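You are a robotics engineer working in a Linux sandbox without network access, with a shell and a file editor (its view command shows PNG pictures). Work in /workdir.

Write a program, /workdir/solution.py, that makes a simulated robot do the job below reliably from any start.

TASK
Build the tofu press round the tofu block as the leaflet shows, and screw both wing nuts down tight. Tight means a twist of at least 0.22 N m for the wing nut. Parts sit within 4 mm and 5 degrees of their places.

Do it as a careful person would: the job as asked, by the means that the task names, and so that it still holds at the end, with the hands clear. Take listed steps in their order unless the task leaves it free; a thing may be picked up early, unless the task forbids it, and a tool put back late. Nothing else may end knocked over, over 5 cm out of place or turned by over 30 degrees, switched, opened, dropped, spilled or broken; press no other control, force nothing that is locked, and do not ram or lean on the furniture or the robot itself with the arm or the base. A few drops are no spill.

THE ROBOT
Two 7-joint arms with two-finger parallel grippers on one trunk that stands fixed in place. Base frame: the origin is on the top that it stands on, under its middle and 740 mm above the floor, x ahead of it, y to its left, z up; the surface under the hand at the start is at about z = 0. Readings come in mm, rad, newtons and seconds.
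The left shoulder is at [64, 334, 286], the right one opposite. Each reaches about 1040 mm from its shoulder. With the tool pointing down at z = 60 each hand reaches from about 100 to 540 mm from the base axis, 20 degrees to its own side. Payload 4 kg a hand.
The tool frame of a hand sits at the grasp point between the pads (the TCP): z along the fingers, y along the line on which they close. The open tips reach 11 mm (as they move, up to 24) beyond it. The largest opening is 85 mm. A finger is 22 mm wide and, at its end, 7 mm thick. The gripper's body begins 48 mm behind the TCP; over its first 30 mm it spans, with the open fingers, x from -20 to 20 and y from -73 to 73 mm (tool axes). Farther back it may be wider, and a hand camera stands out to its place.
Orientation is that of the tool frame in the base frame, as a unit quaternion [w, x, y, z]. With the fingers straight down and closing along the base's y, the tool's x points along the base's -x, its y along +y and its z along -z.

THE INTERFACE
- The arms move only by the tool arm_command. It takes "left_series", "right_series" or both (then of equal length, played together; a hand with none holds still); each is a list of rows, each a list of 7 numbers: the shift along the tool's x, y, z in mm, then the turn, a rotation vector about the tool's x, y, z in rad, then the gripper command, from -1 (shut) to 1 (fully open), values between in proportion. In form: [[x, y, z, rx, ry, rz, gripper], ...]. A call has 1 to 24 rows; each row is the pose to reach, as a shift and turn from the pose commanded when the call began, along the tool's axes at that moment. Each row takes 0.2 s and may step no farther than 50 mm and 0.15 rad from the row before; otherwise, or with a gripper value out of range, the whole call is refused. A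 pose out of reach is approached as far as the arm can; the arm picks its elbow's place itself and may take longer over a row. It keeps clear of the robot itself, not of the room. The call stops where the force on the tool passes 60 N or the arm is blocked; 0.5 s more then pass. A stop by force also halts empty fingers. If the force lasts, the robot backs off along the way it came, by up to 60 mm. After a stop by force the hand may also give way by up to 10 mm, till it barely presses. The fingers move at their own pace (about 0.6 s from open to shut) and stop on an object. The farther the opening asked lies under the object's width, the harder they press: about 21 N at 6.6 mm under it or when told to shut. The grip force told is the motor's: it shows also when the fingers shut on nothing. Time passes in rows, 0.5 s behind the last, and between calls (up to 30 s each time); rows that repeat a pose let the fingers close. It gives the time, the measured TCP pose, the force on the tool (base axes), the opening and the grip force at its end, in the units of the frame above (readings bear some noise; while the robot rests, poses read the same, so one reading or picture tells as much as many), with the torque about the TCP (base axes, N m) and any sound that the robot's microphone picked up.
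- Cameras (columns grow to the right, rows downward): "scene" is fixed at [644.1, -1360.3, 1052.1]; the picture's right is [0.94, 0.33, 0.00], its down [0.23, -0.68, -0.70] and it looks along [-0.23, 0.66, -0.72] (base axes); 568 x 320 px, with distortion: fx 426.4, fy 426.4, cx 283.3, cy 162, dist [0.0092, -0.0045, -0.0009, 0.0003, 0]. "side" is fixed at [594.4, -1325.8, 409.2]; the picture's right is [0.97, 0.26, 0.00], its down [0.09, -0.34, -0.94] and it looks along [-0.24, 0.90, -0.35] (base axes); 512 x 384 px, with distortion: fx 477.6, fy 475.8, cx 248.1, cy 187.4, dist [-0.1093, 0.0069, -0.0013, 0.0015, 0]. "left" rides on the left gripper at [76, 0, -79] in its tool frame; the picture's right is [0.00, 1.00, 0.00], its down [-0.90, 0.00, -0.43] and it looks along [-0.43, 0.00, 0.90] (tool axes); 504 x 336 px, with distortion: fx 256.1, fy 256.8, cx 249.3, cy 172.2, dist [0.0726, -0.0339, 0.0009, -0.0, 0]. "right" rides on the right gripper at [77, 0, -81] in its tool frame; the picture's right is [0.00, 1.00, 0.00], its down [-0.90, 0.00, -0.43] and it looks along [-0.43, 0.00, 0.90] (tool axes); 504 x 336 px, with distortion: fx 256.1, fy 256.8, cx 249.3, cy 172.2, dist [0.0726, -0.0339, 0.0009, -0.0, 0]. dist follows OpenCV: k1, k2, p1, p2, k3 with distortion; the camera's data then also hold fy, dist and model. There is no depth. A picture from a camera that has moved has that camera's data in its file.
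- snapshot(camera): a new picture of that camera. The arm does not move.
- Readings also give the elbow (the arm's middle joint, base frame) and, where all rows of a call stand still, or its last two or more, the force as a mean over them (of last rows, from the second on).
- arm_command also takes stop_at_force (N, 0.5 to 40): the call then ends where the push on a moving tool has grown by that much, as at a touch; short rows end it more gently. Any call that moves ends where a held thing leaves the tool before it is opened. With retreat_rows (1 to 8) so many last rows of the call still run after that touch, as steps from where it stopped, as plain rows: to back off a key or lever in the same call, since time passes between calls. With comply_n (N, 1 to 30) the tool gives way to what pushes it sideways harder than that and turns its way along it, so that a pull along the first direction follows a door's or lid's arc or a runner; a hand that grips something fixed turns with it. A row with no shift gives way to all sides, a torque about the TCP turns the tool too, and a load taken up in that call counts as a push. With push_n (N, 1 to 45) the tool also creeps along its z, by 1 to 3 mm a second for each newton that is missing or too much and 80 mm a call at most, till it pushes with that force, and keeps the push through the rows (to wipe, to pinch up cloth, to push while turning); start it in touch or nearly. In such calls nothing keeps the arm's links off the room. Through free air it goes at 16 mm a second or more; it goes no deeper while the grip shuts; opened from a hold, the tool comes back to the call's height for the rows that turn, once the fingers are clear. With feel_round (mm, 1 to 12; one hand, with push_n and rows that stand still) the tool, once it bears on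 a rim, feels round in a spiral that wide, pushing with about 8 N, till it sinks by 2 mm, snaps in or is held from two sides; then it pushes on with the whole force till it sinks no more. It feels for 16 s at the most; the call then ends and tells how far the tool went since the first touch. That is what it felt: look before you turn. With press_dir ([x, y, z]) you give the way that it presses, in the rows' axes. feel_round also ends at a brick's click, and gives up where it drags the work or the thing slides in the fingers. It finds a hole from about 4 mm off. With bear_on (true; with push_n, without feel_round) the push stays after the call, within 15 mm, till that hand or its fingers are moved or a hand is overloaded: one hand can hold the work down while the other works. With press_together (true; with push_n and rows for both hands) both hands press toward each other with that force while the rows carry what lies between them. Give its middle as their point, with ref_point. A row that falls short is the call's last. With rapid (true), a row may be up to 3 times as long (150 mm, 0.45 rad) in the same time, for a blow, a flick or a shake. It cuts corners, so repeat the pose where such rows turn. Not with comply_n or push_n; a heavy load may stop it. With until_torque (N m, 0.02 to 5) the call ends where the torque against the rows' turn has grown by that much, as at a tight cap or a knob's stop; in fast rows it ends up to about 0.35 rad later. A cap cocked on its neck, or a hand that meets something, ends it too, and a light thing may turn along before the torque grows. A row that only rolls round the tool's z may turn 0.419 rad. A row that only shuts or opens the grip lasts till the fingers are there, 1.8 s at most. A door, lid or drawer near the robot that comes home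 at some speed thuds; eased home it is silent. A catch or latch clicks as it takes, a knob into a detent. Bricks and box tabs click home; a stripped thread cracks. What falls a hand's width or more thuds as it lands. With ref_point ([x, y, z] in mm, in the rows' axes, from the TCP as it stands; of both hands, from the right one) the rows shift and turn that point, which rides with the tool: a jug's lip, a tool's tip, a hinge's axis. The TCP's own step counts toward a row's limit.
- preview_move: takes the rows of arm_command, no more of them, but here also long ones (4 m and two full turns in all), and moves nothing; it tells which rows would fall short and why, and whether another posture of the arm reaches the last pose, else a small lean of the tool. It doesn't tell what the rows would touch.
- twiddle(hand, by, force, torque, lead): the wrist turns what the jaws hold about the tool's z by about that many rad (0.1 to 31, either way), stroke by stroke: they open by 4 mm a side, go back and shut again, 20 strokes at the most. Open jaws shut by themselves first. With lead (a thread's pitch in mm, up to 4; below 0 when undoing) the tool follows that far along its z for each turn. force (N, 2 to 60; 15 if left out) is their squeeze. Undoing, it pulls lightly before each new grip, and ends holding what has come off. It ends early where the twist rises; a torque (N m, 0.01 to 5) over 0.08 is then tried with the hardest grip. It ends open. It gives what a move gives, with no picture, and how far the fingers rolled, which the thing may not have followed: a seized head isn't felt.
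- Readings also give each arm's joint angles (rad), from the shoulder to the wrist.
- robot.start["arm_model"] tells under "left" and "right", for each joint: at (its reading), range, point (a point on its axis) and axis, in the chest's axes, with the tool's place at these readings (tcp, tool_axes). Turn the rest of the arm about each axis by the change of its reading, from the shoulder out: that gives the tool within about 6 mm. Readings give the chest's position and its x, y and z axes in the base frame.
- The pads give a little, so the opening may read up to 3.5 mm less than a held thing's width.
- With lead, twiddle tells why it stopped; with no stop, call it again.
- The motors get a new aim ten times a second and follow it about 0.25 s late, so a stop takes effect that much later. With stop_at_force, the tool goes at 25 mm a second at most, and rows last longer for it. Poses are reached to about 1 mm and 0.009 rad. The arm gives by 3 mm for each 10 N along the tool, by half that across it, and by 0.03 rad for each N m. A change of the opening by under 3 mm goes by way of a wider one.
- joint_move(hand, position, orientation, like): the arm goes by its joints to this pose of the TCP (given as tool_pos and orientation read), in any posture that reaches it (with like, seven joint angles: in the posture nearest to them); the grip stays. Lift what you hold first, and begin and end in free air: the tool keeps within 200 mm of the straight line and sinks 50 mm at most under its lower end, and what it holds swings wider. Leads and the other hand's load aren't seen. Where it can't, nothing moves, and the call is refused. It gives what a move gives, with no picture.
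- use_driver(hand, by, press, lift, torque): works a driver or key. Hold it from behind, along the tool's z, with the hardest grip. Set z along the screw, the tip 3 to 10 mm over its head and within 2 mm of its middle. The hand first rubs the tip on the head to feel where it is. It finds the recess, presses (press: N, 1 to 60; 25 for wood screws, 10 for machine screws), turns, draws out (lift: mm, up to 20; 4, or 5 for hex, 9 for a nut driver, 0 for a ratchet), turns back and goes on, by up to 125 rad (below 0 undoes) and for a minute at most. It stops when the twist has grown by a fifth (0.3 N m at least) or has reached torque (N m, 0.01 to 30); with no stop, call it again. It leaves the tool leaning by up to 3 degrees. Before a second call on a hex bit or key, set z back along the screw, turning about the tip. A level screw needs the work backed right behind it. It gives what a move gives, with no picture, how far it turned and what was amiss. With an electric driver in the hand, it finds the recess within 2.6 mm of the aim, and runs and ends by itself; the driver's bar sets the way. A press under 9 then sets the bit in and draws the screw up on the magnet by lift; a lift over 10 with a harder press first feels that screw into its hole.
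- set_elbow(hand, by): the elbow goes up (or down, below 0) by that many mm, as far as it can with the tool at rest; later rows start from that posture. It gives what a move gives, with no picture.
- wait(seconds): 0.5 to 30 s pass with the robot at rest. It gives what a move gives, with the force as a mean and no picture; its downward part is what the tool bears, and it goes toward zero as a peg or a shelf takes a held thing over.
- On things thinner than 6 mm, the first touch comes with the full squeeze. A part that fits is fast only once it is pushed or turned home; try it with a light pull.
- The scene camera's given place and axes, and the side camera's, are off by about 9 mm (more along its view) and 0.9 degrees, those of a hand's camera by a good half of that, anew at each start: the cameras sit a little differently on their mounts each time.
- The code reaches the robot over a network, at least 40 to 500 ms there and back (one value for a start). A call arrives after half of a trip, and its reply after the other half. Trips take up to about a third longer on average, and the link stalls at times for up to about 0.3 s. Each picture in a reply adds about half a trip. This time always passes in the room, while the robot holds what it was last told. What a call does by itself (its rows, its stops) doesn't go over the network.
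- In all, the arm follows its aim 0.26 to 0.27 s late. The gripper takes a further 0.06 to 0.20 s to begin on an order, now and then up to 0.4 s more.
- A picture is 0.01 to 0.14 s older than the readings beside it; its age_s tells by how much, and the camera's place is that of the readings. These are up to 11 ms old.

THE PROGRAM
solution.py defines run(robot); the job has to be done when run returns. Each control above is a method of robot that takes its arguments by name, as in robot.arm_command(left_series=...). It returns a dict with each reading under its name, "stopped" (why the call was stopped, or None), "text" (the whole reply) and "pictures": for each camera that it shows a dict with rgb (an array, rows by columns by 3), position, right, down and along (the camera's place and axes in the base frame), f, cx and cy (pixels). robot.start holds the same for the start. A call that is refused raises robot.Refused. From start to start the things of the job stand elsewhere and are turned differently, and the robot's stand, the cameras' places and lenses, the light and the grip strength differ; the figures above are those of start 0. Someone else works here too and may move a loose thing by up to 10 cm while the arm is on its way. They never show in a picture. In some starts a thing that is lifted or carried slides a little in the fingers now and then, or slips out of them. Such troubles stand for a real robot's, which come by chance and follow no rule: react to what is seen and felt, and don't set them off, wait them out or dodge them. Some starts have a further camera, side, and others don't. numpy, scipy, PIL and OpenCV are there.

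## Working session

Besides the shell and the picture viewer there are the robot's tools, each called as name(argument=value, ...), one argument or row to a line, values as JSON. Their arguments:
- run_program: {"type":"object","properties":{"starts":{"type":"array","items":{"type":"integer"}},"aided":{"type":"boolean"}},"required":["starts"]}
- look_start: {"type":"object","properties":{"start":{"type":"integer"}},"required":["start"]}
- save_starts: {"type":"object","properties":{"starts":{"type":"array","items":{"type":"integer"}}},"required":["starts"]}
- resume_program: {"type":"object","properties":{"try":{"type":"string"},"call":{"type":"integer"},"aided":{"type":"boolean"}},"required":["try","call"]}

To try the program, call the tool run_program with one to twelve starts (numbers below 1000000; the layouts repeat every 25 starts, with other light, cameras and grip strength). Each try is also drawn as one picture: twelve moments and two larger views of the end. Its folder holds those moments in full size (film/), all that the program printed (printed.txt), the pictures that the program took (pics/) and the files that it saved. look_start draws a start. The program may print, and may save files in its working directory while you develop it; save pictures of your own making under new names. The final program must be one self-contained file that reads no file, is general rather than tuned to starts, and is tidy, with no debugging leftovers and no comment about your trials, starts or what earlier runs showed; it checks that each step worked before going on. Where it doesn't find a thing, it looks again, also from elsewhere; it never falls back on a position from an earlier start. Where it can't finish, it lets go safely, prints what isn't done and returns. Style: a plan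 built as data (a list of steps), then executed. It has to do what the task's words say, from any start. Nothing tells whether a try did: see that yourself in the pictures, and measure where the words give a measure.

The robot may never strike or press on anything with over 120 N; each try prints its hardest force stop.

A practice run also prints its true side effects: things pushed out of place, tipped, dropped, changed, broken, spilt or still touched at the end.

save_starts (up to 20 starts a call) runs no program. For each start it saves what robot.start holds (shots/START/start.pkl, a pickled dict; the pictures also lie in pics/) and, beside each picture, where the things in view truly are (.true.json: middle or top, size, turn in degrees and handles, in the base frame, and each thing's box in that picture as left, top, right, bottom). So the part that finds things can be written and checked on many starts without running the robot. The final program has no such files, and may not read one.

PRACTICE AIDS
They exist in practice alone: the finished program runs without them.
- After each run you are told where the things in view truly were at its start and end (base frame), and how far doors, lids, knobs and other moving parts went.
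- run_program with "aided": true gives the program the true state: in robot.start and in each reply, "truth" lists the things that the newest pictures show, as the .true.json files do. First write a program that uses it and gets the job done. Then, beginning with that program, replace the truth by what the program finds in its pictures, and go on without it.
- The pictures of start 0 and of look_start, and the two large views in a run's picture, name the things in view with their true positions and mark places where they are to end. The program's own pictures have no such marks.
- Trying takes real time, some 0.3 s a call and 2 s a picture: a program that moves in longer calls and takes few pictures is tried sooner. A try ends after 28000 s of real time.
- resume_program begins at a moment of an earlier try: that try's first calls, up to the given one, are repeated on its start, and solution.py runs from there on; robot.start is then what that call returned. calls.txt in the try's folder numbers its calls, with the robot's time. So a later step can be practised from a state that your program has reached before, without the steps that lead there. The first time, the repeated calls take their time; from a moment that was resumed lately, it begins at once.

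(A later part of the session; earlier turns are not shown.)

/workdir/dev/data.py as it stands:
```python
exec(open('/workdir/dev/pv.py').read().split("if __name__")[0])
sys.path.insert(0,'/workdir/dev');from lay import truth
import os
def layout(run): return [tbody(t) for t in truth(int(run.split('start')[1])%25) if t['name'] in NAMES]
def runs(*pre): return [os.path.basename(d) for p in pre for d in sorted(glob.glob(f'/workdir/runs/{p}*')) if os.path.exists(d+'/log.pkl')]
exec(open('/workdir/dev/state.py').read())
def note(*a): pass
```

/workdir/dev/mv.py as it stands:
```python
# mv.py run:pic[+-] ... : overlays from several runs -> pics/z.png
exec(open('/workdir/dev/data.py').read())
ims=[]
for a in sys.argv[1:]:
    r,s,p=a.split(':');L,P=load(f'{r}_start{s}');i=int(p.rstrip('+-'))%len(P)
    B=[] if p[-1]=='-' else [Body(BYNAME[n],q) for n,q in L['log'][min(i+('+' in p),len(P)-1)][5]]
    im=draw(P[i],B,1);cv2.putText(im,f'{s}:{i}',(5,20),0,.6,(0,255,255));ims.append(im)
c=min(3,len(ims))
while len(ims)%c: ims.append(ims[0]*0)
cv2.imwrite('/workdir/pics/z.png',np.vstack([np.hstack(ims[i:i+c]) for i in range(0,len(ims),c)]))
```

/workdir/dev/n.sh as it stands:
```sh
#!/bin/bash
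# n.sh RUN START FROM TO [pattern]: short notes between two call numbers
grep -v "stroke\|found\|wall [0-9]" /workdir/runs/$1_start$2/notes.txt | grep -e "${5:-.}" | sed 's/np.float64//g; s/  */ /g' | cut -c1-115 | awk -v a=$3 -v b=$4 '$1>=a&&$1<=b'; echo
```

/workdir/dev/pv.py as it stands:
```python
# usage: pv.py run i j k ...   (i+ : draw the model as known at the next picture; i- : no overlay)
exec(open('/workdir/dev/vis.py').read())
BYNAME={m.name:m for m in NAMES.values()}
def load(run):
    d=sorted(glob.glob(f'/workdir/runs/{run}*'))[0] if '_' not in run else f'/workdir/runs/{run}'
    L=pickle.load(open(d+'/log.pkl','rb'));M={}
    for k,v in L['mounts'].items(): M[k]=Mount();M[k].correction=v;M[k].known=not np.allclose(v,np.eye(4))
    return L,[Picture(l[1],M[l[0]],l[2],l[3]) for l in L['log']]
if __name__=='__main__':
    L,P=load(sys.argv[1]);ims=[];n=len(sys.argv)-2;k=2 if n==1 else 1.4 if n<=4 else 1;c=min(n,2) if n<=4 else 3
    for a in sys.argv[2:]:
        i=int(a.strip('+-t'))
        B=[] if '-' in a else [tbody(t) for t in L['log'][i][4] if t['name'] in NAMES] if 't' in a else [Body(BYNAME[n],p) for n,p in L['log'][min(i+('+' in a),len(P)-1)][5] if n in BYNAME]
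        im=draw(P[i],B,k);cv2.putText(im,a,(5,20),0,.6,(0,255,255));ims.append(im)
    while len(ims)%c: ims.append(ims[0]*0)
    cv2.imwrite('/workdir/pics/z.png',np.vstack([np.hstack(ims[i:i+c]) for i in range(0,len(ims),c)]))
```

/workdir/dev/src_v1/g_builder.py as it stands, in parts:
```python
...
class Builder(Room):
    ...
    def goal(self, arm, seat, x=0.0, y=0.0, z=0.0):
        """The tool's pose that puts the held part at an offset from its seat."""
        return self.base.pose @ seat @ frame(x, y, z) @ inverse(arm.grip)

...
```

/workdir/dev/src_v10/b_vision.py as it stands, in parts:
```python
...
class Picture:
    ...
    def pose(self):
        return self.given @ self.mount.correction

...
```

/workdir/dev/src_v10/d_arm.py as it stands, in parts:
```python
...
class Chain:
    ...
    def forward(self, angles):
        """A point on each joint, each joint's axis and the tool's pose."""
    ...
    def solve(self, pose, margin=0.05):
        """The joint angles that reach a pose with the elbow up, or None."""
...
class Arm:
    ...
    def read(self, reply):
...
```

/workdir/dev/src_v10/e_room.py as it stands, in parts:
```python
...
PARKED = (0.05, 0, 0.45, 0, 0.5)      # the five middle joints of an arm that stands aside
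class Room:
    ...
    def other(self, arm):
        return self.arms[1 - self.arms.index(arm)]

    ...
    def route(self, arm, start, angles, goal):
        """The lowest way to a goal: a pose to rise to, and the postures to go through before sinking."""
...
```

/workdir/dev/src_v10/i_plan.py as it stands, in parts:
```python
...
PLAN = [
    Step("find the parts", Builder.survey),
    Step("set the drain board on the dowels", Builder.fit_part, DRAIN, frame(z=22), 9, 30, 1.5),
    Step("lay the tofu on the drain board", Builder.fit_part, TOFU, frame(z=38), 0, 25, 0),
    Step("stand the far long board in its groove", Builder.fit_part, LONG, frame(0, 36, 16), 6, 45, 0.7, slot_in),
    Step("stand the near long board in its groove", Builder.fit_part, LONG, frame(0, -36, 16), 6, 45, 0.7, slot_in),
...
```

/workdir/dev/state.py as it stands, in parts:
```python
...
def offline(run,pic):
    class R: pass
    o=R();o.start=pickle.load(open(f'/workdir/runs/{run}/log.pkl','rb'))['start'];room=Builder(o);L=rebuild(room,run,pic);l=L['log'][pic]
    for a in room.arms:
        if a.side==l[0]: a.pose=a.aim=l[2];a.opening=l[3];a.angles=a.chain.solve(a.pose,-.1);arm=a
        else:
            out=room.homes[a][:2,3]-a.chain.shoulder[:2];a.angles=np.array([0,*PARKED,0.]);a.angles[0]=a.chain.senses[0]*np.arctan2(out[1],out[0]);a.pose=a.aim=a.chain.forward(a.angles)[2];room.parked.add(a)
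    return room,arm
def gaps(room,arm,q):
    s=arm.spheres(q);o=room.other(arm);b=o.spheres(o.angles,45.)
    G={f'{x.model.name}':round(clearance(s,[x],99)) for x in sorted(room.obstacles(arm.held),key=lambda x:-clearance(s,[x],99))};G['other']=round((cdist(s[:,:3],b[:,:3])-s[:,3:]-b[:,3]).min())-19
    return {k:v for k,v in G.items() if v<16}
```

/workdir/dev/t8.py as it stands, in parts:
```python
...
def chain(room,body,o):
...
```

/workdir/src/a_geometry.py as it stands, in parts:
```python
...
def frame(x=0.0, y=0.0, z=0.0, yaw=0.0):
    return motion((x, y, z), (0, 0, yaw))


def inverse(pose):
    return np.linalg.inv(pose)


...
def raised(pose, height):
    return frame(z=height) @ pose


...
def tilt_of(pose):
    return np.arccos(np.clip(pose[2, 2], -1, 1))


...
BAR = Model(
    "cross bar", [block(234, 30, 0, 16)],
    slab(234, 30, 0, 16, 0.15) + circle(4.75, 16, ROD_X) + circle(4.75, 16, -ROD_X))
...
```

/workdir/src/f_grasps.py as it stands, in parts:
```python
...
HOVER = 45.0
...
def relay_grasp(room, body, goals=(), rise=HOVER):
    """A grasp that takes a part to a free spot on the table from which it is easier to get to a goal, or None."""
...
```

```bash
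cd /workdir; python3 dev/sum.py 041 | grep -v ' slip \[' | cut -c1-130
```

```text
041_start350 pecks 1 5 1 1 1 1 1 3 5 | none 6 | slip 0.69@p57 follow 0.77@p87 set 0.89@p63 627 p146 cpu 248
     40 p13 NOTE case 1
     106 p27 NOTE fallen tofu block [ 557.42 -887.06   50.65] 90 1.9 0.79
     112 p30 NOTE fallen tofu block [ 557.01 -886.79   50.36] 90 1.96 0.86
     112 p30 NOTE truth off 1.1 tilt 90 z [0.0, 102.0]
     112 p30 NOTE laid tofu block [1.   0.01 0.  ]
     144 p38 NOTE fallen tofu block [ 273.66 -605.92   25.3 ] 90 2.05 0.83
     150 p41 NOTE fallen tofu block [ 257.12 -637.95   25.35] 90 2.02 0.86
     150 p41 NOTE truth off 0.7 tilt 90 z [0.0, 52.0]
     150 p41 NOTE laid tofu block [-0.  1.  0.]
     182 p49 NOTE fallen tofu block [ 311.56 -580.71   50.03] 90 1.88 0.79
     188 p52 NOTE fallen tofu block [ 312.   -580.99   50.42] 90 1.97 0.82
     188 p52 NOTE truth off 0.7 tilt 90 z [0.0, 102.0]
     447 p105 NOTE fallen cross bar [ 764.37 -295.99  117.22] 90 1.73 0.86
     455 p108 NOTE fallen cross bar [ 764.22 -296.21  117.38] 90 2.12 0.97
     455 p108 NOTE truth off 0.7 tilt 90 z [0.0, 234.0]
     455 p108 NOTE laid cross bar [1. 0. 0.]
     487 p116 NOTE fallen cross bar [ 567.19 -833.59   14.94] 90 2.5 1.0
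     493 p119 NOTE fallen cross bar [ 581.68 -841.41   14.89] 92 2.43 0.98
     493 p119 NOTE truth off 0.8 tilt 90 z [0.0, 30.0]
     493 p119 NOTE laid cross bar [0.   1.   0.03]
     507 p122 TROUBLE the right arm refused a move: it found no way there; nothing moved
     555 p132 NOTE fallen cross bar [ 328.39 -637.6   117.47] 90 1.89 0.96
     561 p135 NOTE fallen cross bar [ 312.36 -637.45  117.22] 90 2.0 0.96
     561 p135 NOTE truth off 0.7 tilt 90 z [0.0, 234.0]
041_start351 pecks 0 1 0 1 1 1 1 14 1 0 1 | none 1 | slip 0.84@p42 follow 0.77@p48 set 0.84@p37 423 p88 cpu 168
     21 p7 NOTE case 1
     34 p10 TROUBLE the drain board slipped out of the fingers
     35 p10   !! stopped in row 3 (right hand): the held thing left the tool; the commanded pose is now the measured one [] [ 0.  
     42 p13 NOTE fallen drain board [270.17  29.76  -0.48] 0 2.51 0.96
     48 p16 NOTE fallen drain board [270.17  29.6   -0.02] 0 2.47 0.96
     48 p16 NOTE truth off 0.5 tilt 0 z [0.0, 16.0]
     93 p25   !! stopped in row 6 (right hand): the held thing left the tool; the commanded pose is now the measured one [] [-0.1 
     93 p25 TROUBLE the tofu block slipped out of the fingers
     102 p28 NOTE fallen tofu block [ 630.42 -667.32   34.78] 179 2.35 0.91
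     108 p31 NOTE fallen tofu block [ 630.88 -666.84   35.2 ] 180 2.33 0.89
     108 p31 NOTE truth off 0.9 tilt 0 z [0.0, 36.0]
     361 p76   !! stopped (left hand): the held thing left the tool; the commanded pose is now the measured one [] [ 0.1  0.2 -3.8
     361 p76 TROUBLE the cross bar slipped out of the fingers
     374 p79 NOTE fallen cross bar [ 107.8  -156.34   16.07] 179 1.69 1.0
     385 p82 NOTE fallen cross bar [ 108.   -155.73   15.59] 179 2.16 0.95
     385 p82 NOTE truth off 0.5 tilt 180 z [0.0, 16.0]
041_start354 pecks 1 8 2 1 1 1 1 1 5 | none 0 | slip 0.75@p62 follow 0.85@p135 set 0.87@p142 764 p190 cpu 436
     22 p7 NOTE case 1
     89 p21 NOTE fallen tofu block [ 421.85 -628.71   50.89] 90 2.06 0.83
     95 p24 NOTE fallen tofu block [ 421.87 -629.49   51.  ] 90 2.13 0.86
     95 p24 NOTE truth off 0.4 tilt 90 z [0.0, 102.0]
     95 p24 NOTE laid tofu block [-1. -0.  0.]
     127 p32 NOTE fallen tofu block [ 297.03 -645.59   25.21] 90 2.15 0.86
     135 p35 NOTE fallen tofu block [ 307.81 -680.05   26.24] 90 2.03 0.83
     135 p35 NOTE truth off 0.4 tilt 90 z [0.0, 52.0]
     135 p35 NOTE laid tofu block [-0.01 -1.    0.  ]
     167 p43 NOTE fallen tofu block [ 508.64 -321.22   50.28] 90 2.16 0.8
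     173 p46 NOTE fallen tofu block [ 508.62 -320.86   50.61] 90 2.1 0.81
     173 p46 NOTE truth off 0.7 tilt 90 z [0.0, 102.0]
     204 p54 NOTE fallen tofu block [ 509.58 -356.72   50.72] 90 2.1 0.79
     210 p57 NOTE fallen tofu block [ 509.79 -320.56   50.53] 90 2.03 0.84
     210 p57 NOTE truth off 0.8 tilt 90 z [0.0, 102.0]
     241 p65 NOTE fallen tofu block [ 510.59 -321.12   50.39] 90 2.12 0.79
     247 p68 NOTE fallen tofu block [ 510.78 -320.68   50.59] 90 2.17 0.82
     247 p68 NOTE truth off 0.7 tilt 90 z [0.0, 102.0]
     278 p76 NOTE fallen tofu block [ 508.45 -357.61   50.63] 90 2.09 0.75
     284 p79 NOTE fallen tofu block [ 509.5  -321.23   50.46] 90 1.98 0.82
     284 p79 NOTE truth off 0.7 tilt 90 z [0.0, 102.0]
     315 p87 NOTE fallen tofu block [ 510.07 -321.41   50.23] 90 2.15 0.75
     321 p90 NOTE fallen tofu block [ 510.08 -321.52   50.6 ] 90 2.21 0.84
     321 p90 NOTE truth off 0.5 tilt 90 z [0.0, 102.0]
     352 p98 NOTE fallen tofu block [ 508.36 -356.9    50.63] 90 2.13 0.79
     358 p101 NOTE fallen tofu block [ 509.71 -321.     50.94] 90 1.93 0.78
     358 p101 NOTE truth off 0.5 tilt 90 z [0.0, 102.0]
     358 p101 TROUBLE the tofu block gets no nearer to its place
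     611 p154 NOTE fallen cross bar [577.02 394.09 117.41] 90 1.98 0.92
     619 p157 NOTE fallen cross bar [592.44 398.66 117.79] 90 2.13 0.96
     619 p157 NOTE truth off 0.9 tilt 90 z [0.0, 234.0]
     619 p157 NOTE laid cross bar [1. 0. 0.]
     649 p165 NOTE fallen cross bar [230.33 160.39  15.29] 90 2.26 0.99
     655 p168 NOTE fallen cross bar [230.33 160.19  15.6 ] 90 2.24 0.98
     655 p168 NOTE truth off 0.6 tilt 90 z [0.0, 30.0]
     655 p168 NOTE laid cross bar [-0.    1.    0.01]
     695 p176 NOTE fallen cross bar [362.27 211.94 118.22] 90 1.74 0.89
     702 p179 NOTE fallen cross bar [362.22 211.92 117.56] 90 2.03 0.92
     702 p179 NOTE truth off 0.8 tilt 90 z [0.0, 234.0]
041_start356 pecks 1 2 2 1 1 1 1 1 2 2 | none 0 | slip 0.84@p55 follow 0.79@p62 set 0.94@p101 475 p101 cpu 155
     21 p7 NOTE case 1
     84 p21 NOTE fallen tofu block [ 268.08 -458.12   50.46] 90 1.98 0.84
     90 p24 NOTE fallen tofu block [ 302.26 -447.5    50.9 ] 90 1.95 0.81
     90 p24 NOTE truth off 0.2 tilt 90 z [0.0, 102.0]
     90 p24 NOTE laid tofu block [-1. -0.  0.]
     114 p31 TROUBLE the left arm has no free way
     381 p82 NOTE fallen cross bar [616.02 375.23 117.55] 90 1.95 0.96
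     389 p85 NOTE fallen cross bar [616.01 375.24 117.51] 90 2.11 0.93
     389 p85 NOTE truth off 0.8 tilt 90 z [0.0, 234.0]
     389 p85 NOTE laid cross bar [1. 0. 0.]
     400 p88 TROUBLE the left arm has no free way
041_start357 pecks 1 2 2 1 1 5 1 1 0 0 0 0 0 0 0 0 0 | none 0 | slip 0.75@p88 follow 0.79@p77 set 0.92@p65 545 p128 cpu 258
     21 p7 NOTE case 0
     86 p21 NOTE fallen tofu block [ 681.32 -728.77   50.59] 90 1.68 0.91
     92 p24 NOTE fallen tofu block [ 681.66 -728.7    50.34] 90 1.74 0.9
     92 p24 NOTE truth off 0.7 tilt 90 z [0.0, 102.0]
     92 p24 NOTE laid tofu block [-1.    0.01  0.  ]
     126 p32 NOTE fallen tofu block [ 578.24 -820.39   25.32] 90 1.95 0.79
     132 p35 NOTE fallen tofu block [ 578.46 -820.66   24.77] 90 2.12 0.86
     132 p35 NOTE truth off 1.6 tilt 90 z [0.0, 52.0]
     132 p35 NOTE laid tofu block [0.02 1.   0.  ]
     148 p38   !! stopped (right hand): the held thing left the tool; the commanded pose is now the measured one [] [ 1.1 -0.2 -0.
     148 p38 TROUBLE the tofu block slipped out of the fingers
     155 p41 NOTE fallen tofu block [ 140.95 -485.77   -0.83] 0 2.08 0.8
     161 p44 NOTE fallen tofu block [ 141.11 -485.57   35.73] 180 2.22 0.85
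     161 p44 NOTE truth off 1.0 tilt 180 z [0.0, 36.0]
     397 p91 NOTE fallen pressing lid [ 548.53 -793.57   30.9 ] 125 2.23 0.95
     403 p94 NOTE fallen pressing lid [ 548.45 -793.69   30.94] 125 2.22 0.97
     403 p94 NOTE truth off 1.3 tilt 124 z [-15.0, 55.0]
     403 p94 NOTE laid pressing lid [-0.    0.82 -0.57]
     413 p96 TROUBLE the fingers did not get down beside the pressing lid
     426 p98 TROUBLE the fingers did not get down beside the pressing lid
     436 p101 TROUBLE the pressing lid is not where it was
     443 p104 NOTE fallen pressing lid [ 544.59 -801.85   30.88] 125 2.15 0.97
     449 p107 NOTE fallen pressing lid [ 544.53 -802.07   31.14] 124 2.05 0.9
     449 p107 NOTE truth off 1.1 tilt 124 z [-15.0, 55.0]
     458 p109 TROUBLE the fingers did not get down beside the pressing lid
     471 p111 TROUBLE the fingers did not get down beside the pressing lid
     481 p114 TROUBLE the pressing lid is not where it was
     488 p117 NOTE fallen pressing lid [ 539.19 -810.59   30.4 ] 124 2.11 0.97
     494 p120 NOTE fallen pressing lid [ 539.15 -810.9    30.88] 124 2.0 0.9
     494 p120 NOTE truth off 1.5 tilt 124 z [-15.0, 55.0]
     504 p122 TROUBLE the fingers did not get down beside the pressing lid
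     517 p124 TROUBLE the fingers did not get down beside the pressing lid
     528 p126 TROUBLE the fingers did not get down beside the pressing lid
     541 p128 TROUBLE the fingers did not get down beside the pressing lid
041_start363 pecks 1 2 2 1 1 1 1 1 3 1 1 1 1 1 1 1 1 0 | none 0 | slip 0.58@p38 follow 0.67@p73 set 0.87@p68 709 p142 cpu 235
     21 p7 NOTE case 1
     87 p21 NOTE fallen tofu block [ 301.55 -529.37   50.8 ] 90 2.05 0.82
     99 p24 NOTE fallen tofu block [ 301.72 -529.36   50.34] 90 2.15 0.86
     99 p24 NOTE truth off 1.1 tilt 90 z [0.0, 102.0]
     99 p24 NOTE laid tofu block [-1.  0.  0.]
     124 p31 TROUBLE the left arm has no free way
     399 p82 NOTE fallen cross bar [413.7  295.55 117.91] 90 2.01 0.96
     405 p85 NOTE fallen cross bar [428.93 300.3  117.61] 90 2.09 0.92
     405 p85 NOTE truth off 1.0 tilt 90 z [0.0, 234.0]
     405 p85 NOTE laid cross bar [ 1. -0.  0.]
     446 p93 NOTE fallen cross bar [633.48 364.79  15.05] 90 2.31 0.97
     452 p96 NOTE fallen cross bar [628.94 380.01  15.04] 90 2.25 0.93
     452 p96 NOTE truth off 0.8 tilt 90 z [0.0, 30.0]
     452 p96 NOTE laid cross bar [-0.    1.    0.01]
     471 p99 TROUBLE the right arm refused a move: it found no way there; nothing moved
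     498 p104 TROUBLE the right arm refused a move: it found no way there; nothing moved
     525 p109 TROUBLE the right arm refused a move: it found no way there; nothing moved
     553 p114 TROUBLE the right arm refused a move: it found no way there; nothing moved
     581 p119 TROUBLE the right arm refused a move: it found no way there; nothing moved
     609 p124 TROUBLE the right arm refused a move: it found no way there; nothing moved
     636 p129 TROUBLE the right arm refused a move: it found no way there; nothing moved
     662 p134 TROUBLE the right arm refused a move: it found no way there; nothing moved
     688 p139 TROUBLE the right arm refused a move: it found no way there; nothing moved
     705 p142 TROUBLE the right arm has no free way
041_start366 pecks 1 5 1 1 1 1 1 1 4 | none 0 | slip 0.69@p51 follow 0.59@p86 set 0.84@p131 550 p131 cpu 298
     21 p7 NOTE case 1
     88 p21 NOTE fallen tofu block [ 756.76 -390.32   50.42] 90 2.11 0.91
     94 p24 NOTE fallen tofu block [ 757.25 -390.63   50.54] 90 2.22 0.82
     94 p24 NOTE truth off 0.8 tilt 90 z [0.0, 102.0]
     94 p24 NOTE laid tofu block [-1.  0.  0.]
     129 p32 NOTE fallen tofu block [ 944.98 -329.     25.61] 90 1.96 0.75
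     141 p35 NOTE fallen tofu block [ 955.66 -363.46   25.55] 90 1.93 0.83
     141 p35 NOTE truth off 1.4 tilt 90 z [0.0, 52.0]
     141 p35 NOTE laid tofu block [-0.01 -1.    0.  ]
     175 p43 NOTE fallen tofu block [ 416.88 -538.9    50.06] 90 1.93 0.79
     181 p46 NOTE fallen tofu block [ 416.84 -502.81   50.61] 90 1.81 0.7
     181 p46 NOTE truth off 1.6 tilt 90 z [0.0, 102.0]
     426 p96 NOTE hidden board stand
     426 p96 NOTE hidden board stand
     441 p99 NOTE fallen cross bar [ 708.5  -855.84  108.43] 90 0.67 0.36
     448 p102 NOTE fallen cross bar [ 513.09 -142.06  -11.97] 6 1.12 0.91
     454 p105 NOTE fallen cross bar [ 565.93 -513.83  -14.03] 86 0.44 0.45
     460 p108 NOTE fallen cross bar [428.08 -81.14  50.65] 14 0.74 0.69
     466 p111 NOTE fallen cross bar [ 152.59 -626.05  -16.68] 108 0.33 0.0
     473 p114 NOTE fallen cross bar [ 392.14 -137.31   16.33] 15 0.95 0.85
     473 p114 TROUBLE the cross bar is nowhere to be seen
     482 p117 NOTE fallen cross bar [ 772.05 -356.49  116.86] 90 1.94 0.96
     488 p120 NOTE fallen cross bar [ 786.17 -363.96  116.9 ] 90 2.29 0.98
     488 p120 NOTE truth off 0.3 tilt 90 z [0.0, 234.0]
041_start908 pecks 0 0 1 3 1 1 1 5 1 0 1 1 | none 0 | follow 0.75@p81 slip 0.63@p41 set 0.88@p102 451 p108 cpu 213
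     21 p7 NOTE case 0
     36 p10   !! stopped in row 8 (right hand): the held thing left the tool; the commanded pose is now the measured one [] [ 0.2 
     36 p10 TROUBLE the drain board slipped out of the fingers
     45 p13 NOTE fallen drain board [ 368.   -127.47   21.85] 0 2.26 0.95
     51 p16 NOTE fallen drain board [ 368.06 -127.46   22.07] 0 2.12 0.97
     51 p16 NOTE truth off 0.5 tilt 0 z [22.0, 38.0]
     83 p24 NOTE fallen tofu block [ 675.41 -559.26   50.24] 90 2.13 0.89
     89 p27 NOTE fallen tofu block [ 709.94 -548.47   50.33] 90 2.14 0.82
     89 p27 NOTE truth off 1.1 tilt 90 z [0.0, 102.0]
     89 p27 NOTE laid tofu block [-1.  0.  0.]
     100 p30   !! stopped in row 6 (right hand): the held thing left the tool; the commanded pose is now the measured one [] [0.3 
     100 p30 TROUBLE the tofu block slipped out of the fingers
     108 p33 NOTE fallen tofu block [ 675.26 -558.87   50.63] 90 2.07 0.87
     114 p36 NOTE fallen tofu block [ 675.37 -558.55   50.48] 90 2.13 0.83
     114 p36 NOTE truth off 1.2 tilt 90 z [0.0, 102.0]
     145 p44 NOTE fallen tofu block [ 463.18 -438.44   50.66] 90 1.82 0.83
     151 p47 NOTE fallen tofu block [ 463.3  -437.32   50.6 ] 90 1.84 0.83
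     151 p47 NOTE truth off 0.9 tilt 90 z [0.0, 102.0]
     351 p85 TROUBLE the right arm refused a move: it found no way there; nothing moved
     377 p90 TROUBLE the pressing lid slipped out of the fingers
     378 p90   !! stopped in row 1 (right hand): the held thing left the tool; the commanded pose is now the measured one [] [ 0.1
     385 p93 NOTE fallen pressing lid [ 270.01 -360.98   -0.27] 0 2.14 0.9
     391 p96 NOTE fallen pressing lid [ 270.02 -360.94   -0.4 ] 0 2.14 0.88
     391 p96 NOTE truth off 0.4 tilt 0 z [0.0, 40.0]
```

```bash
cd /workdir && dev/n.sh 041 357 403 545 | cut -c1-220| head -60; dev/n.sh 041 363 452 560 | cut -c1-200 | head -40; grep -n '#D$' src/*.py | cut -c1-220; OMP_NUM_THREADS=1 python3 dev/mv.py 041:357:95+ 041:357:96+ 041:357:98+ 041:363:98 041:363:99 041:363:101
```

```text
403 p94 NOTE fallen pressing lid [ 548.45 -793.69 30.94] 125 2.22 0.97
403 p94 NOTE truth off 1.3 tilt 124 z [-15.0, 55.0]
403 p94 NOTE laid pressing lid [-0. 0.82 -0.57]
406 p95 recognise pressing lid False []
406 p95 grasp right 5.0 83 72.0
412 p96 near 0.81
413 p96 TROUBLE the fingers did not get down beside the pressing lid
414 p96 lay the lid on the tofu
419 p97 recognise pressing lid False []
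419 p97 grasp right 5.5 75 72.0
425 p98 near 0.71
426 p98 TROUBLE the fingers did not get down beside the pressing lid
427 p98 lay the lid on the tofu
431 p99 recognise pressing lid False []
434 p100 recognise pressing lid False []
436 p101 recognise pressing lid False []
436 p101 TROUBLE the pressing lid is not where it was
436 p101 lay the lid on the tofu
443 p104 NOTE fallen pressing lid [ 544.59 -801.85 30.88] 125 2.15 0.97
449 p107 NOTE fallen pressing lid [ 544.53 -802.07 31.14] 124 2.05 0.9
449 p107 NOTE truth off 1.1 tilt 124 z [-15.0, 55.0]
452 p108 recognise pressing lid False []
452 p108 grasp right 8.9 83 72.0
457 p109 near 0.78
458 p109 TROUBLE the fingers did not get down beside the pressing lid
459 p109 lay the lid on the tofu
464 p110 recognise pressing lid False []
464 p110 grasp right 9.4 75 72.0
470 p111 near 0.88
471 p111 TROUBLE the fingers did not get down beside the pressing lid
472 p111 lay the lid on the tofu
476 p112 recognise pressing lid False []
479 p113 recognise pressing lid False []
481 p114 recognise pressing lid False []
481 p114 TROUBLE the pressing lid is not where it was
481 p114 lay the lid on the tofu
488 p117 NOTE fallen pressing lid [ 539.19 -810.59 30.4 ] 124 2.11 0.97
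494 p120 NOTE fallen pressing lid [ 539.15 -810.9 30.88] 124 2.0 0.9
494 p120 NOTE truth off 1.5 tilt 124 z [-15.0, 55.0]
497 p121 recognise pressing lid False []
497 p121 grasp right 12.9 83 72.0
503 p122 near 0.82
504 p122 TROUBLE the fingers did not get down beside the pressing lid
505 p122 lay the lid on the tofu
510 p123 recognise pressing lid False []
510 p123 grasp right 9.4 75 72.0
516 p124 near 0.78
517 p124 TROUBLE the fingers did not get down beside the pressing lid
518 p124 lay the lid on the tofu
522 p125 recognise pressing lid False []
522 p125 grasp right 12.9 83 72.0
527 p126 near 0.76
528 p126 TROUBLE the fingers did not get down beside the pressing lid
529 p126 lay the lid on the tofu
534 p127 recognise pressing lid False []
534 p127 grasp right 13.4 75 72.0
540 p128 near 0.86
541 p128 TROUBLE the fingers did not get down beside the pressing lid
545 p128 cpu 258

452 p96 NOTE fallen cross bar [628.94 380.01 15.04] 90 2.25 0.93
452 p96 NOTE truth off 0.8 tilt 90 z [0.0, 30.0]
452 p96 NOTE laid cross bar [-0. 1. 0.01]
460 p97 recognise cross bar False []
460 p97 grasp right 9.2 90L 16.0
465 p98 near 1.0
467 p98 shut 16.0 [ 0.2 -0.3 0.4]
468 p99 near 0.99
478 p101 slip [ 0.01 0.02 -0.13 -0.01 -0.1 0.01] 1.0 1.0 16.0
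481 p101 peck [ 0.02 -0.04 -1.16 0.14 0. 0.03] [-0.9 0.4 1.2] the force
484 p101 slide the cross bar over the rods
487 p102 recognise cross bar False []
487 p102 grasp right 9.2 90L 16.0
492 p103 near 1.0
494 p103 shut 15.7 [-0.5 0.2 0. ]
495 p104 near 1.0
505 p106 slip [-0.4 -0.47 0.04 0.03 0.02 0.12] 1.0 1.0 15.7
508 p106 peck [-0.05 -0.47 -0.21 0.05 -0.1 0.11] [-1. -0.3 0.3] the force
511 p106 slide the cross bar over the rods
514 p107 recognise cross bar False []
514 p107 grasp right 12.2 90L 16.0
519 p108 near 0.99
521 p108 shut 16.1 [-1.6 0.3 -0.2]
522 p109 near 0.99
532 p111 slip [ 0. 0.09 -0.14 -0.01 0. 0.04] 1.0 1.0 16.1
535 p111 peck [ 0.45 -0.01 -0.79 -0.05 -0.1 0.04] [-0.3 -1.1 0.7] the force
538 p111 slide the cross bar over the rods
542 p112 recognise cross bar False []
542 p112 grasp right 12.2 90L 16.0
547 p113 near 1.0
549 p113 shut 16.2 [0.4 1.1 0.3]
550 p114 near 1.0
560 p116 slip [ 0.03 -0.05 0.08 0. 0.04 0.03] 1.0 1.0 16.2

src/c_finding.py:13:DEBUG = []  #D
src/c_finding.py:124:            DEBUG.append((round(float(score), 2), round(float(seen), 2), body.pose))  #D
src/c_finding.py:269:    note("NOTE fallen", model.name, show(pose)[:3], round(np.degrees(tilt_of(pose))), round(score, 2), round(seen, 2))  #D
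src/d_arm.py:80:        if self.stopped and "as was asked" not in self.stopped and "amount asked" not in self.stopped or "sound" in reply["text"]:  #D
src/d_arm.py:81:            note("  !!", self.stopped, [l for l in reply["text"].split("\n") if "sound" in l], self.force)  #D
src/g_surveyor.py:38:        note(" found", model.name, body and show(body.pose), [d[:2] for d in DEBUG]); DEBUG.clear()  #D
src/g_surveyor.py:52:            note(" wall", edge)  #D
src/g_surveyor.py:91:        note(" mount", arm.side, show(arm.mount.correction), show(self.base.pose), support(pictures, self.base, self.obstacles()))  #D
src/g_surveyor.py:196:            note("NOTE wall leans", show(inverse(upright) @ board.pose))  #D
src/g_surveyor.py:205:            note("NOTE hidden", body.model.name)  #D
src/g_surveyor.py:215:        note("  follow", body.model.name, show(inverse(last) @ body.pose)[[0, 1, 5]], round(seen, 2))  #D
src/g_surveyor.py:225:        note("  recognise", body.model.name, found and show(inverse(body.pose) @ found.pose), [d[:2] for d in DEBUG]); DEBUG.clear()  #D
src/h_builder.py:32:        note(" near", round(seen, 2))  #D
src/h_builder.py:40:        note("NOTE drag", arm.side, show(pose), shift)  #D
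src/h_builder.py:58:        note(" grasp", arm.side, round(grasp.cost, 1), str(round(np.degrees(np.arccos(-grasp.tool[2, 2])))) + 'L' * int(abs(grasp.tool[2, 1]) > .01), grasp.hold.width)  #D
src/h_builder.py:71:        note(" shut", arm.opening, arm.force)  #D
src/h_builder.py:95:        note(" slip", show(inverse(arm.pose @ self.first_grip) @ body.pose), *DEBUG.pop(), arm.opening)  #D
src/h_builder.py:203:            note(" set", show(inverse(self.base.pose @ seat) @ body.pose)[[0, 1, 5]], round(seen, 2))  #D
src/h_builder.py:236:        note(" fork", arm.side, np.degrees(np.arccos(-fork[2, 2])).round(), roll)  #D
src/h_builder.py:257:        note(" tight after", _, arm.moment)  #D
src/h_builder.py:304:    DEBUG.append((round(unmoved, 2), round(seen, 2)))  #D
src/h_builder.py:331:def state(word, arm, place):  #D
src/h_builder.py:332:    note("  " + word, show(inverse(place) @ arm.pose @ arm.grip), arm.force, str(arm.stopped)[30:40])  #D
src/h_builder.py:336:        state("early", arm, place)  #D
src/h_builder.py:343:        state("peck", arm, place)  #D
src/h_builder.py:358:            note("  stroke", arm.angles.round(2), arm.force, arm.moment)  #D
src/h_builder.py:365:                note("  twists", twists, arm.force, arm.opening)  #D
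src/h_builder.py:367:        note("  false stop", twists)  #D
src/h_builder.py:381:    state("in", arm, place)  #D
src/h_builder.py:383:    state("pushed", arm, place)  #D
src/i_plan.py:38:        note(step.title)  #D
src/i_plan.py:43:            note("TROUBLE", trouble if isinstance(trouble, Trouble) else "CRASH " + traceback.format_exc())  #D
```

View /workdir/pics/z.png

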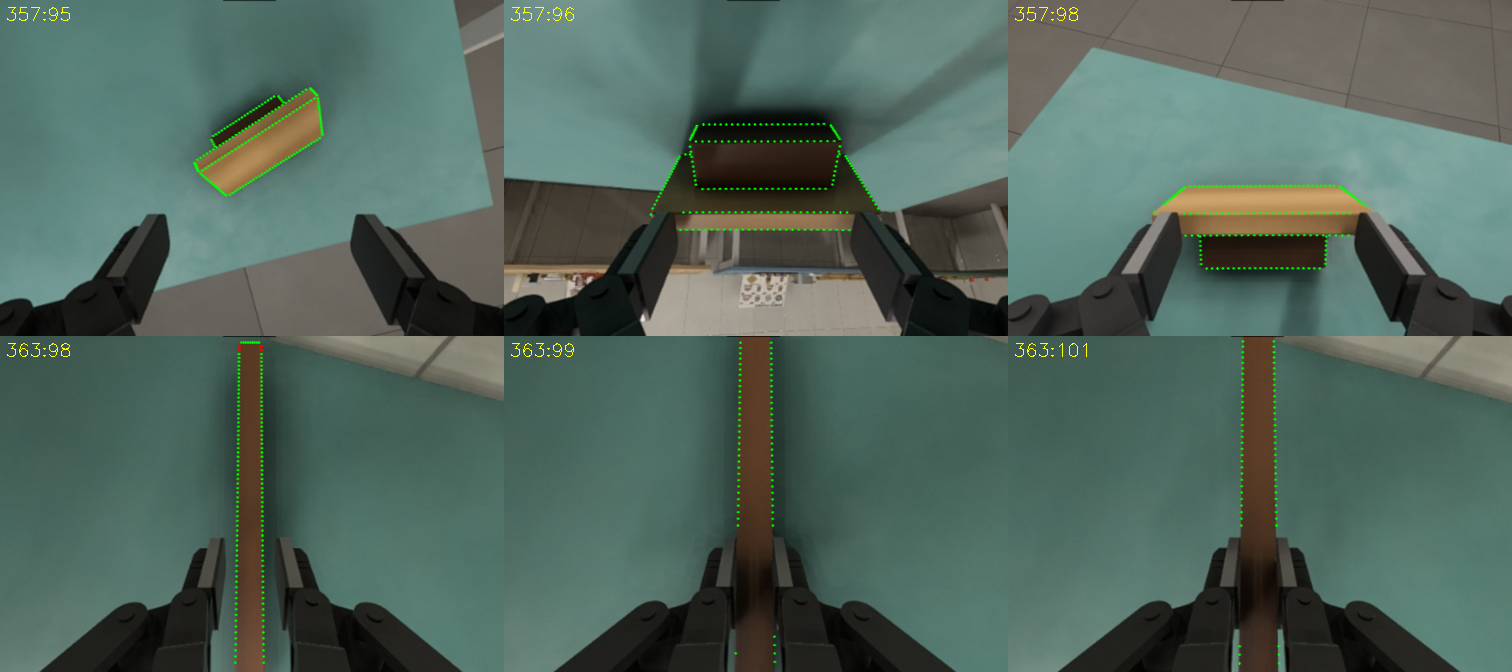

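```bash
cd /workdir && sed -n 466,476p runs/041_start363/calls.txt; cat > /tmp/a.py <<'E'
exec(open('/workdir/dev/data.py').read())
np.set_printoptions(suppress=True,precision=2,linewidth=160)
for run,pic in(('041_start363',98),('041_start350',121)):
    room,arm=offline(run,pic);body=[b for b in room.things if b.model is BAR][0];st=[s for s in PLAN if s.model is BAR][0]
    goals=[room.base.pose@st.seat@frame(yaw=y) for y in(0,np.pi)]
    g=relay_grasp(room,body,goals,67);a=g.arm;print(a.side,g.cost,g.goal[:3,3],tilt_of(g.goal))
    b=room.other(a);out=room.homes[b][:2,3]-b.chain.shoulder[:2];b.angles=np.array([b.chain.senses[0]*np.arctan2(out[1],out[0]),*PARKED,0.])
    a.held,a.grip,a.opening=body,inverse(g.carried),g.hold.width;s=raised(body.pose@g.tool,HOVER);q=a.chain.solve(s,0)
    r=room.route(a,s,q,raised(g.goal@g.carried,HOVER))
    if r:
        P=[a.chain.solve(r[0],0),*r[1]]
        for u,v in zip(P,P[1:]):
            for x in np.linspace(u,v,6): print(x,a.chain.forward(x)[2][:3,3],gaps(room,a,x))
E
OMP_NUM_THREADS=1 python3 /tmp/a.py
```

```text
466 1309.8 s arm_command
467 1311.4 s arm_command
468 1311.6 s snapshot
469 1313.7 s arm_command
470 1315.0 s arm_command
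471 1316.3 s arm_command
472 1317.4 s joint_move
473 1318.8 s arm_command
474 1320.6 s arm_command
475 1320.8 s snapshot
476 1322.0 s arm_command
right 9.246061783458313 [469.27 300.18 117.  ] 1.5707963267948966
[ 1.07  1.37  0.    0.28  0.5   1.06 -0.91] [588.11 359.31 101.36] {}
[ 1.    1.22  0.    0.48  0.2   1.   -1.07] [555.27 348.99 114.3 ] {}
[ 0.94  1.08  0.    0.68 -0.1   0.95 -1.24] [519.42 338.75 148.32] {}
[ 0.87  0.93  0.    0.88 -0.4   0.89 -1.4 ] [488.52 327.34 199.51] {}
[ 0.81  0.79  0.    1.08 -0.7   0.83 -1.56] [468.31 311.58 261.49] {}
[ 0.74  0.64  0.    1.29 -1.    0.77 -1.72] [461.27 287.22 326.36] {}
right 4.792856596236614 [ 314.61 -639.59  117.  ] 1.5707963267948966
[-0.5   1.09  0.    0.35  0.65  1.64 -1.5 ] [ 578.53 -828.79  275.36] {}
[-0.51  1.04  0.    0.51  0.61  1.71 -1.09] [ 533.08 -795.18  255.73] {}
[-0.52  0.98  0.    0.67  0.57  1.77 -0.69] [ 483.84 -757.73  244.2 ] {}
[-0.52  0.93  0.    0.84  0.53  1.84 -0.28] [ 432.22 -717.33  241.14] {}
[-0.53  0.87  0.    1.    0.49  1.9   0.12] [ 379.66 -674.96  246.61] {}
[-0.53  0.82  0.    1.16  0.45  1.97  0.53] [ 327.57 -631.59  260.36] {}
```

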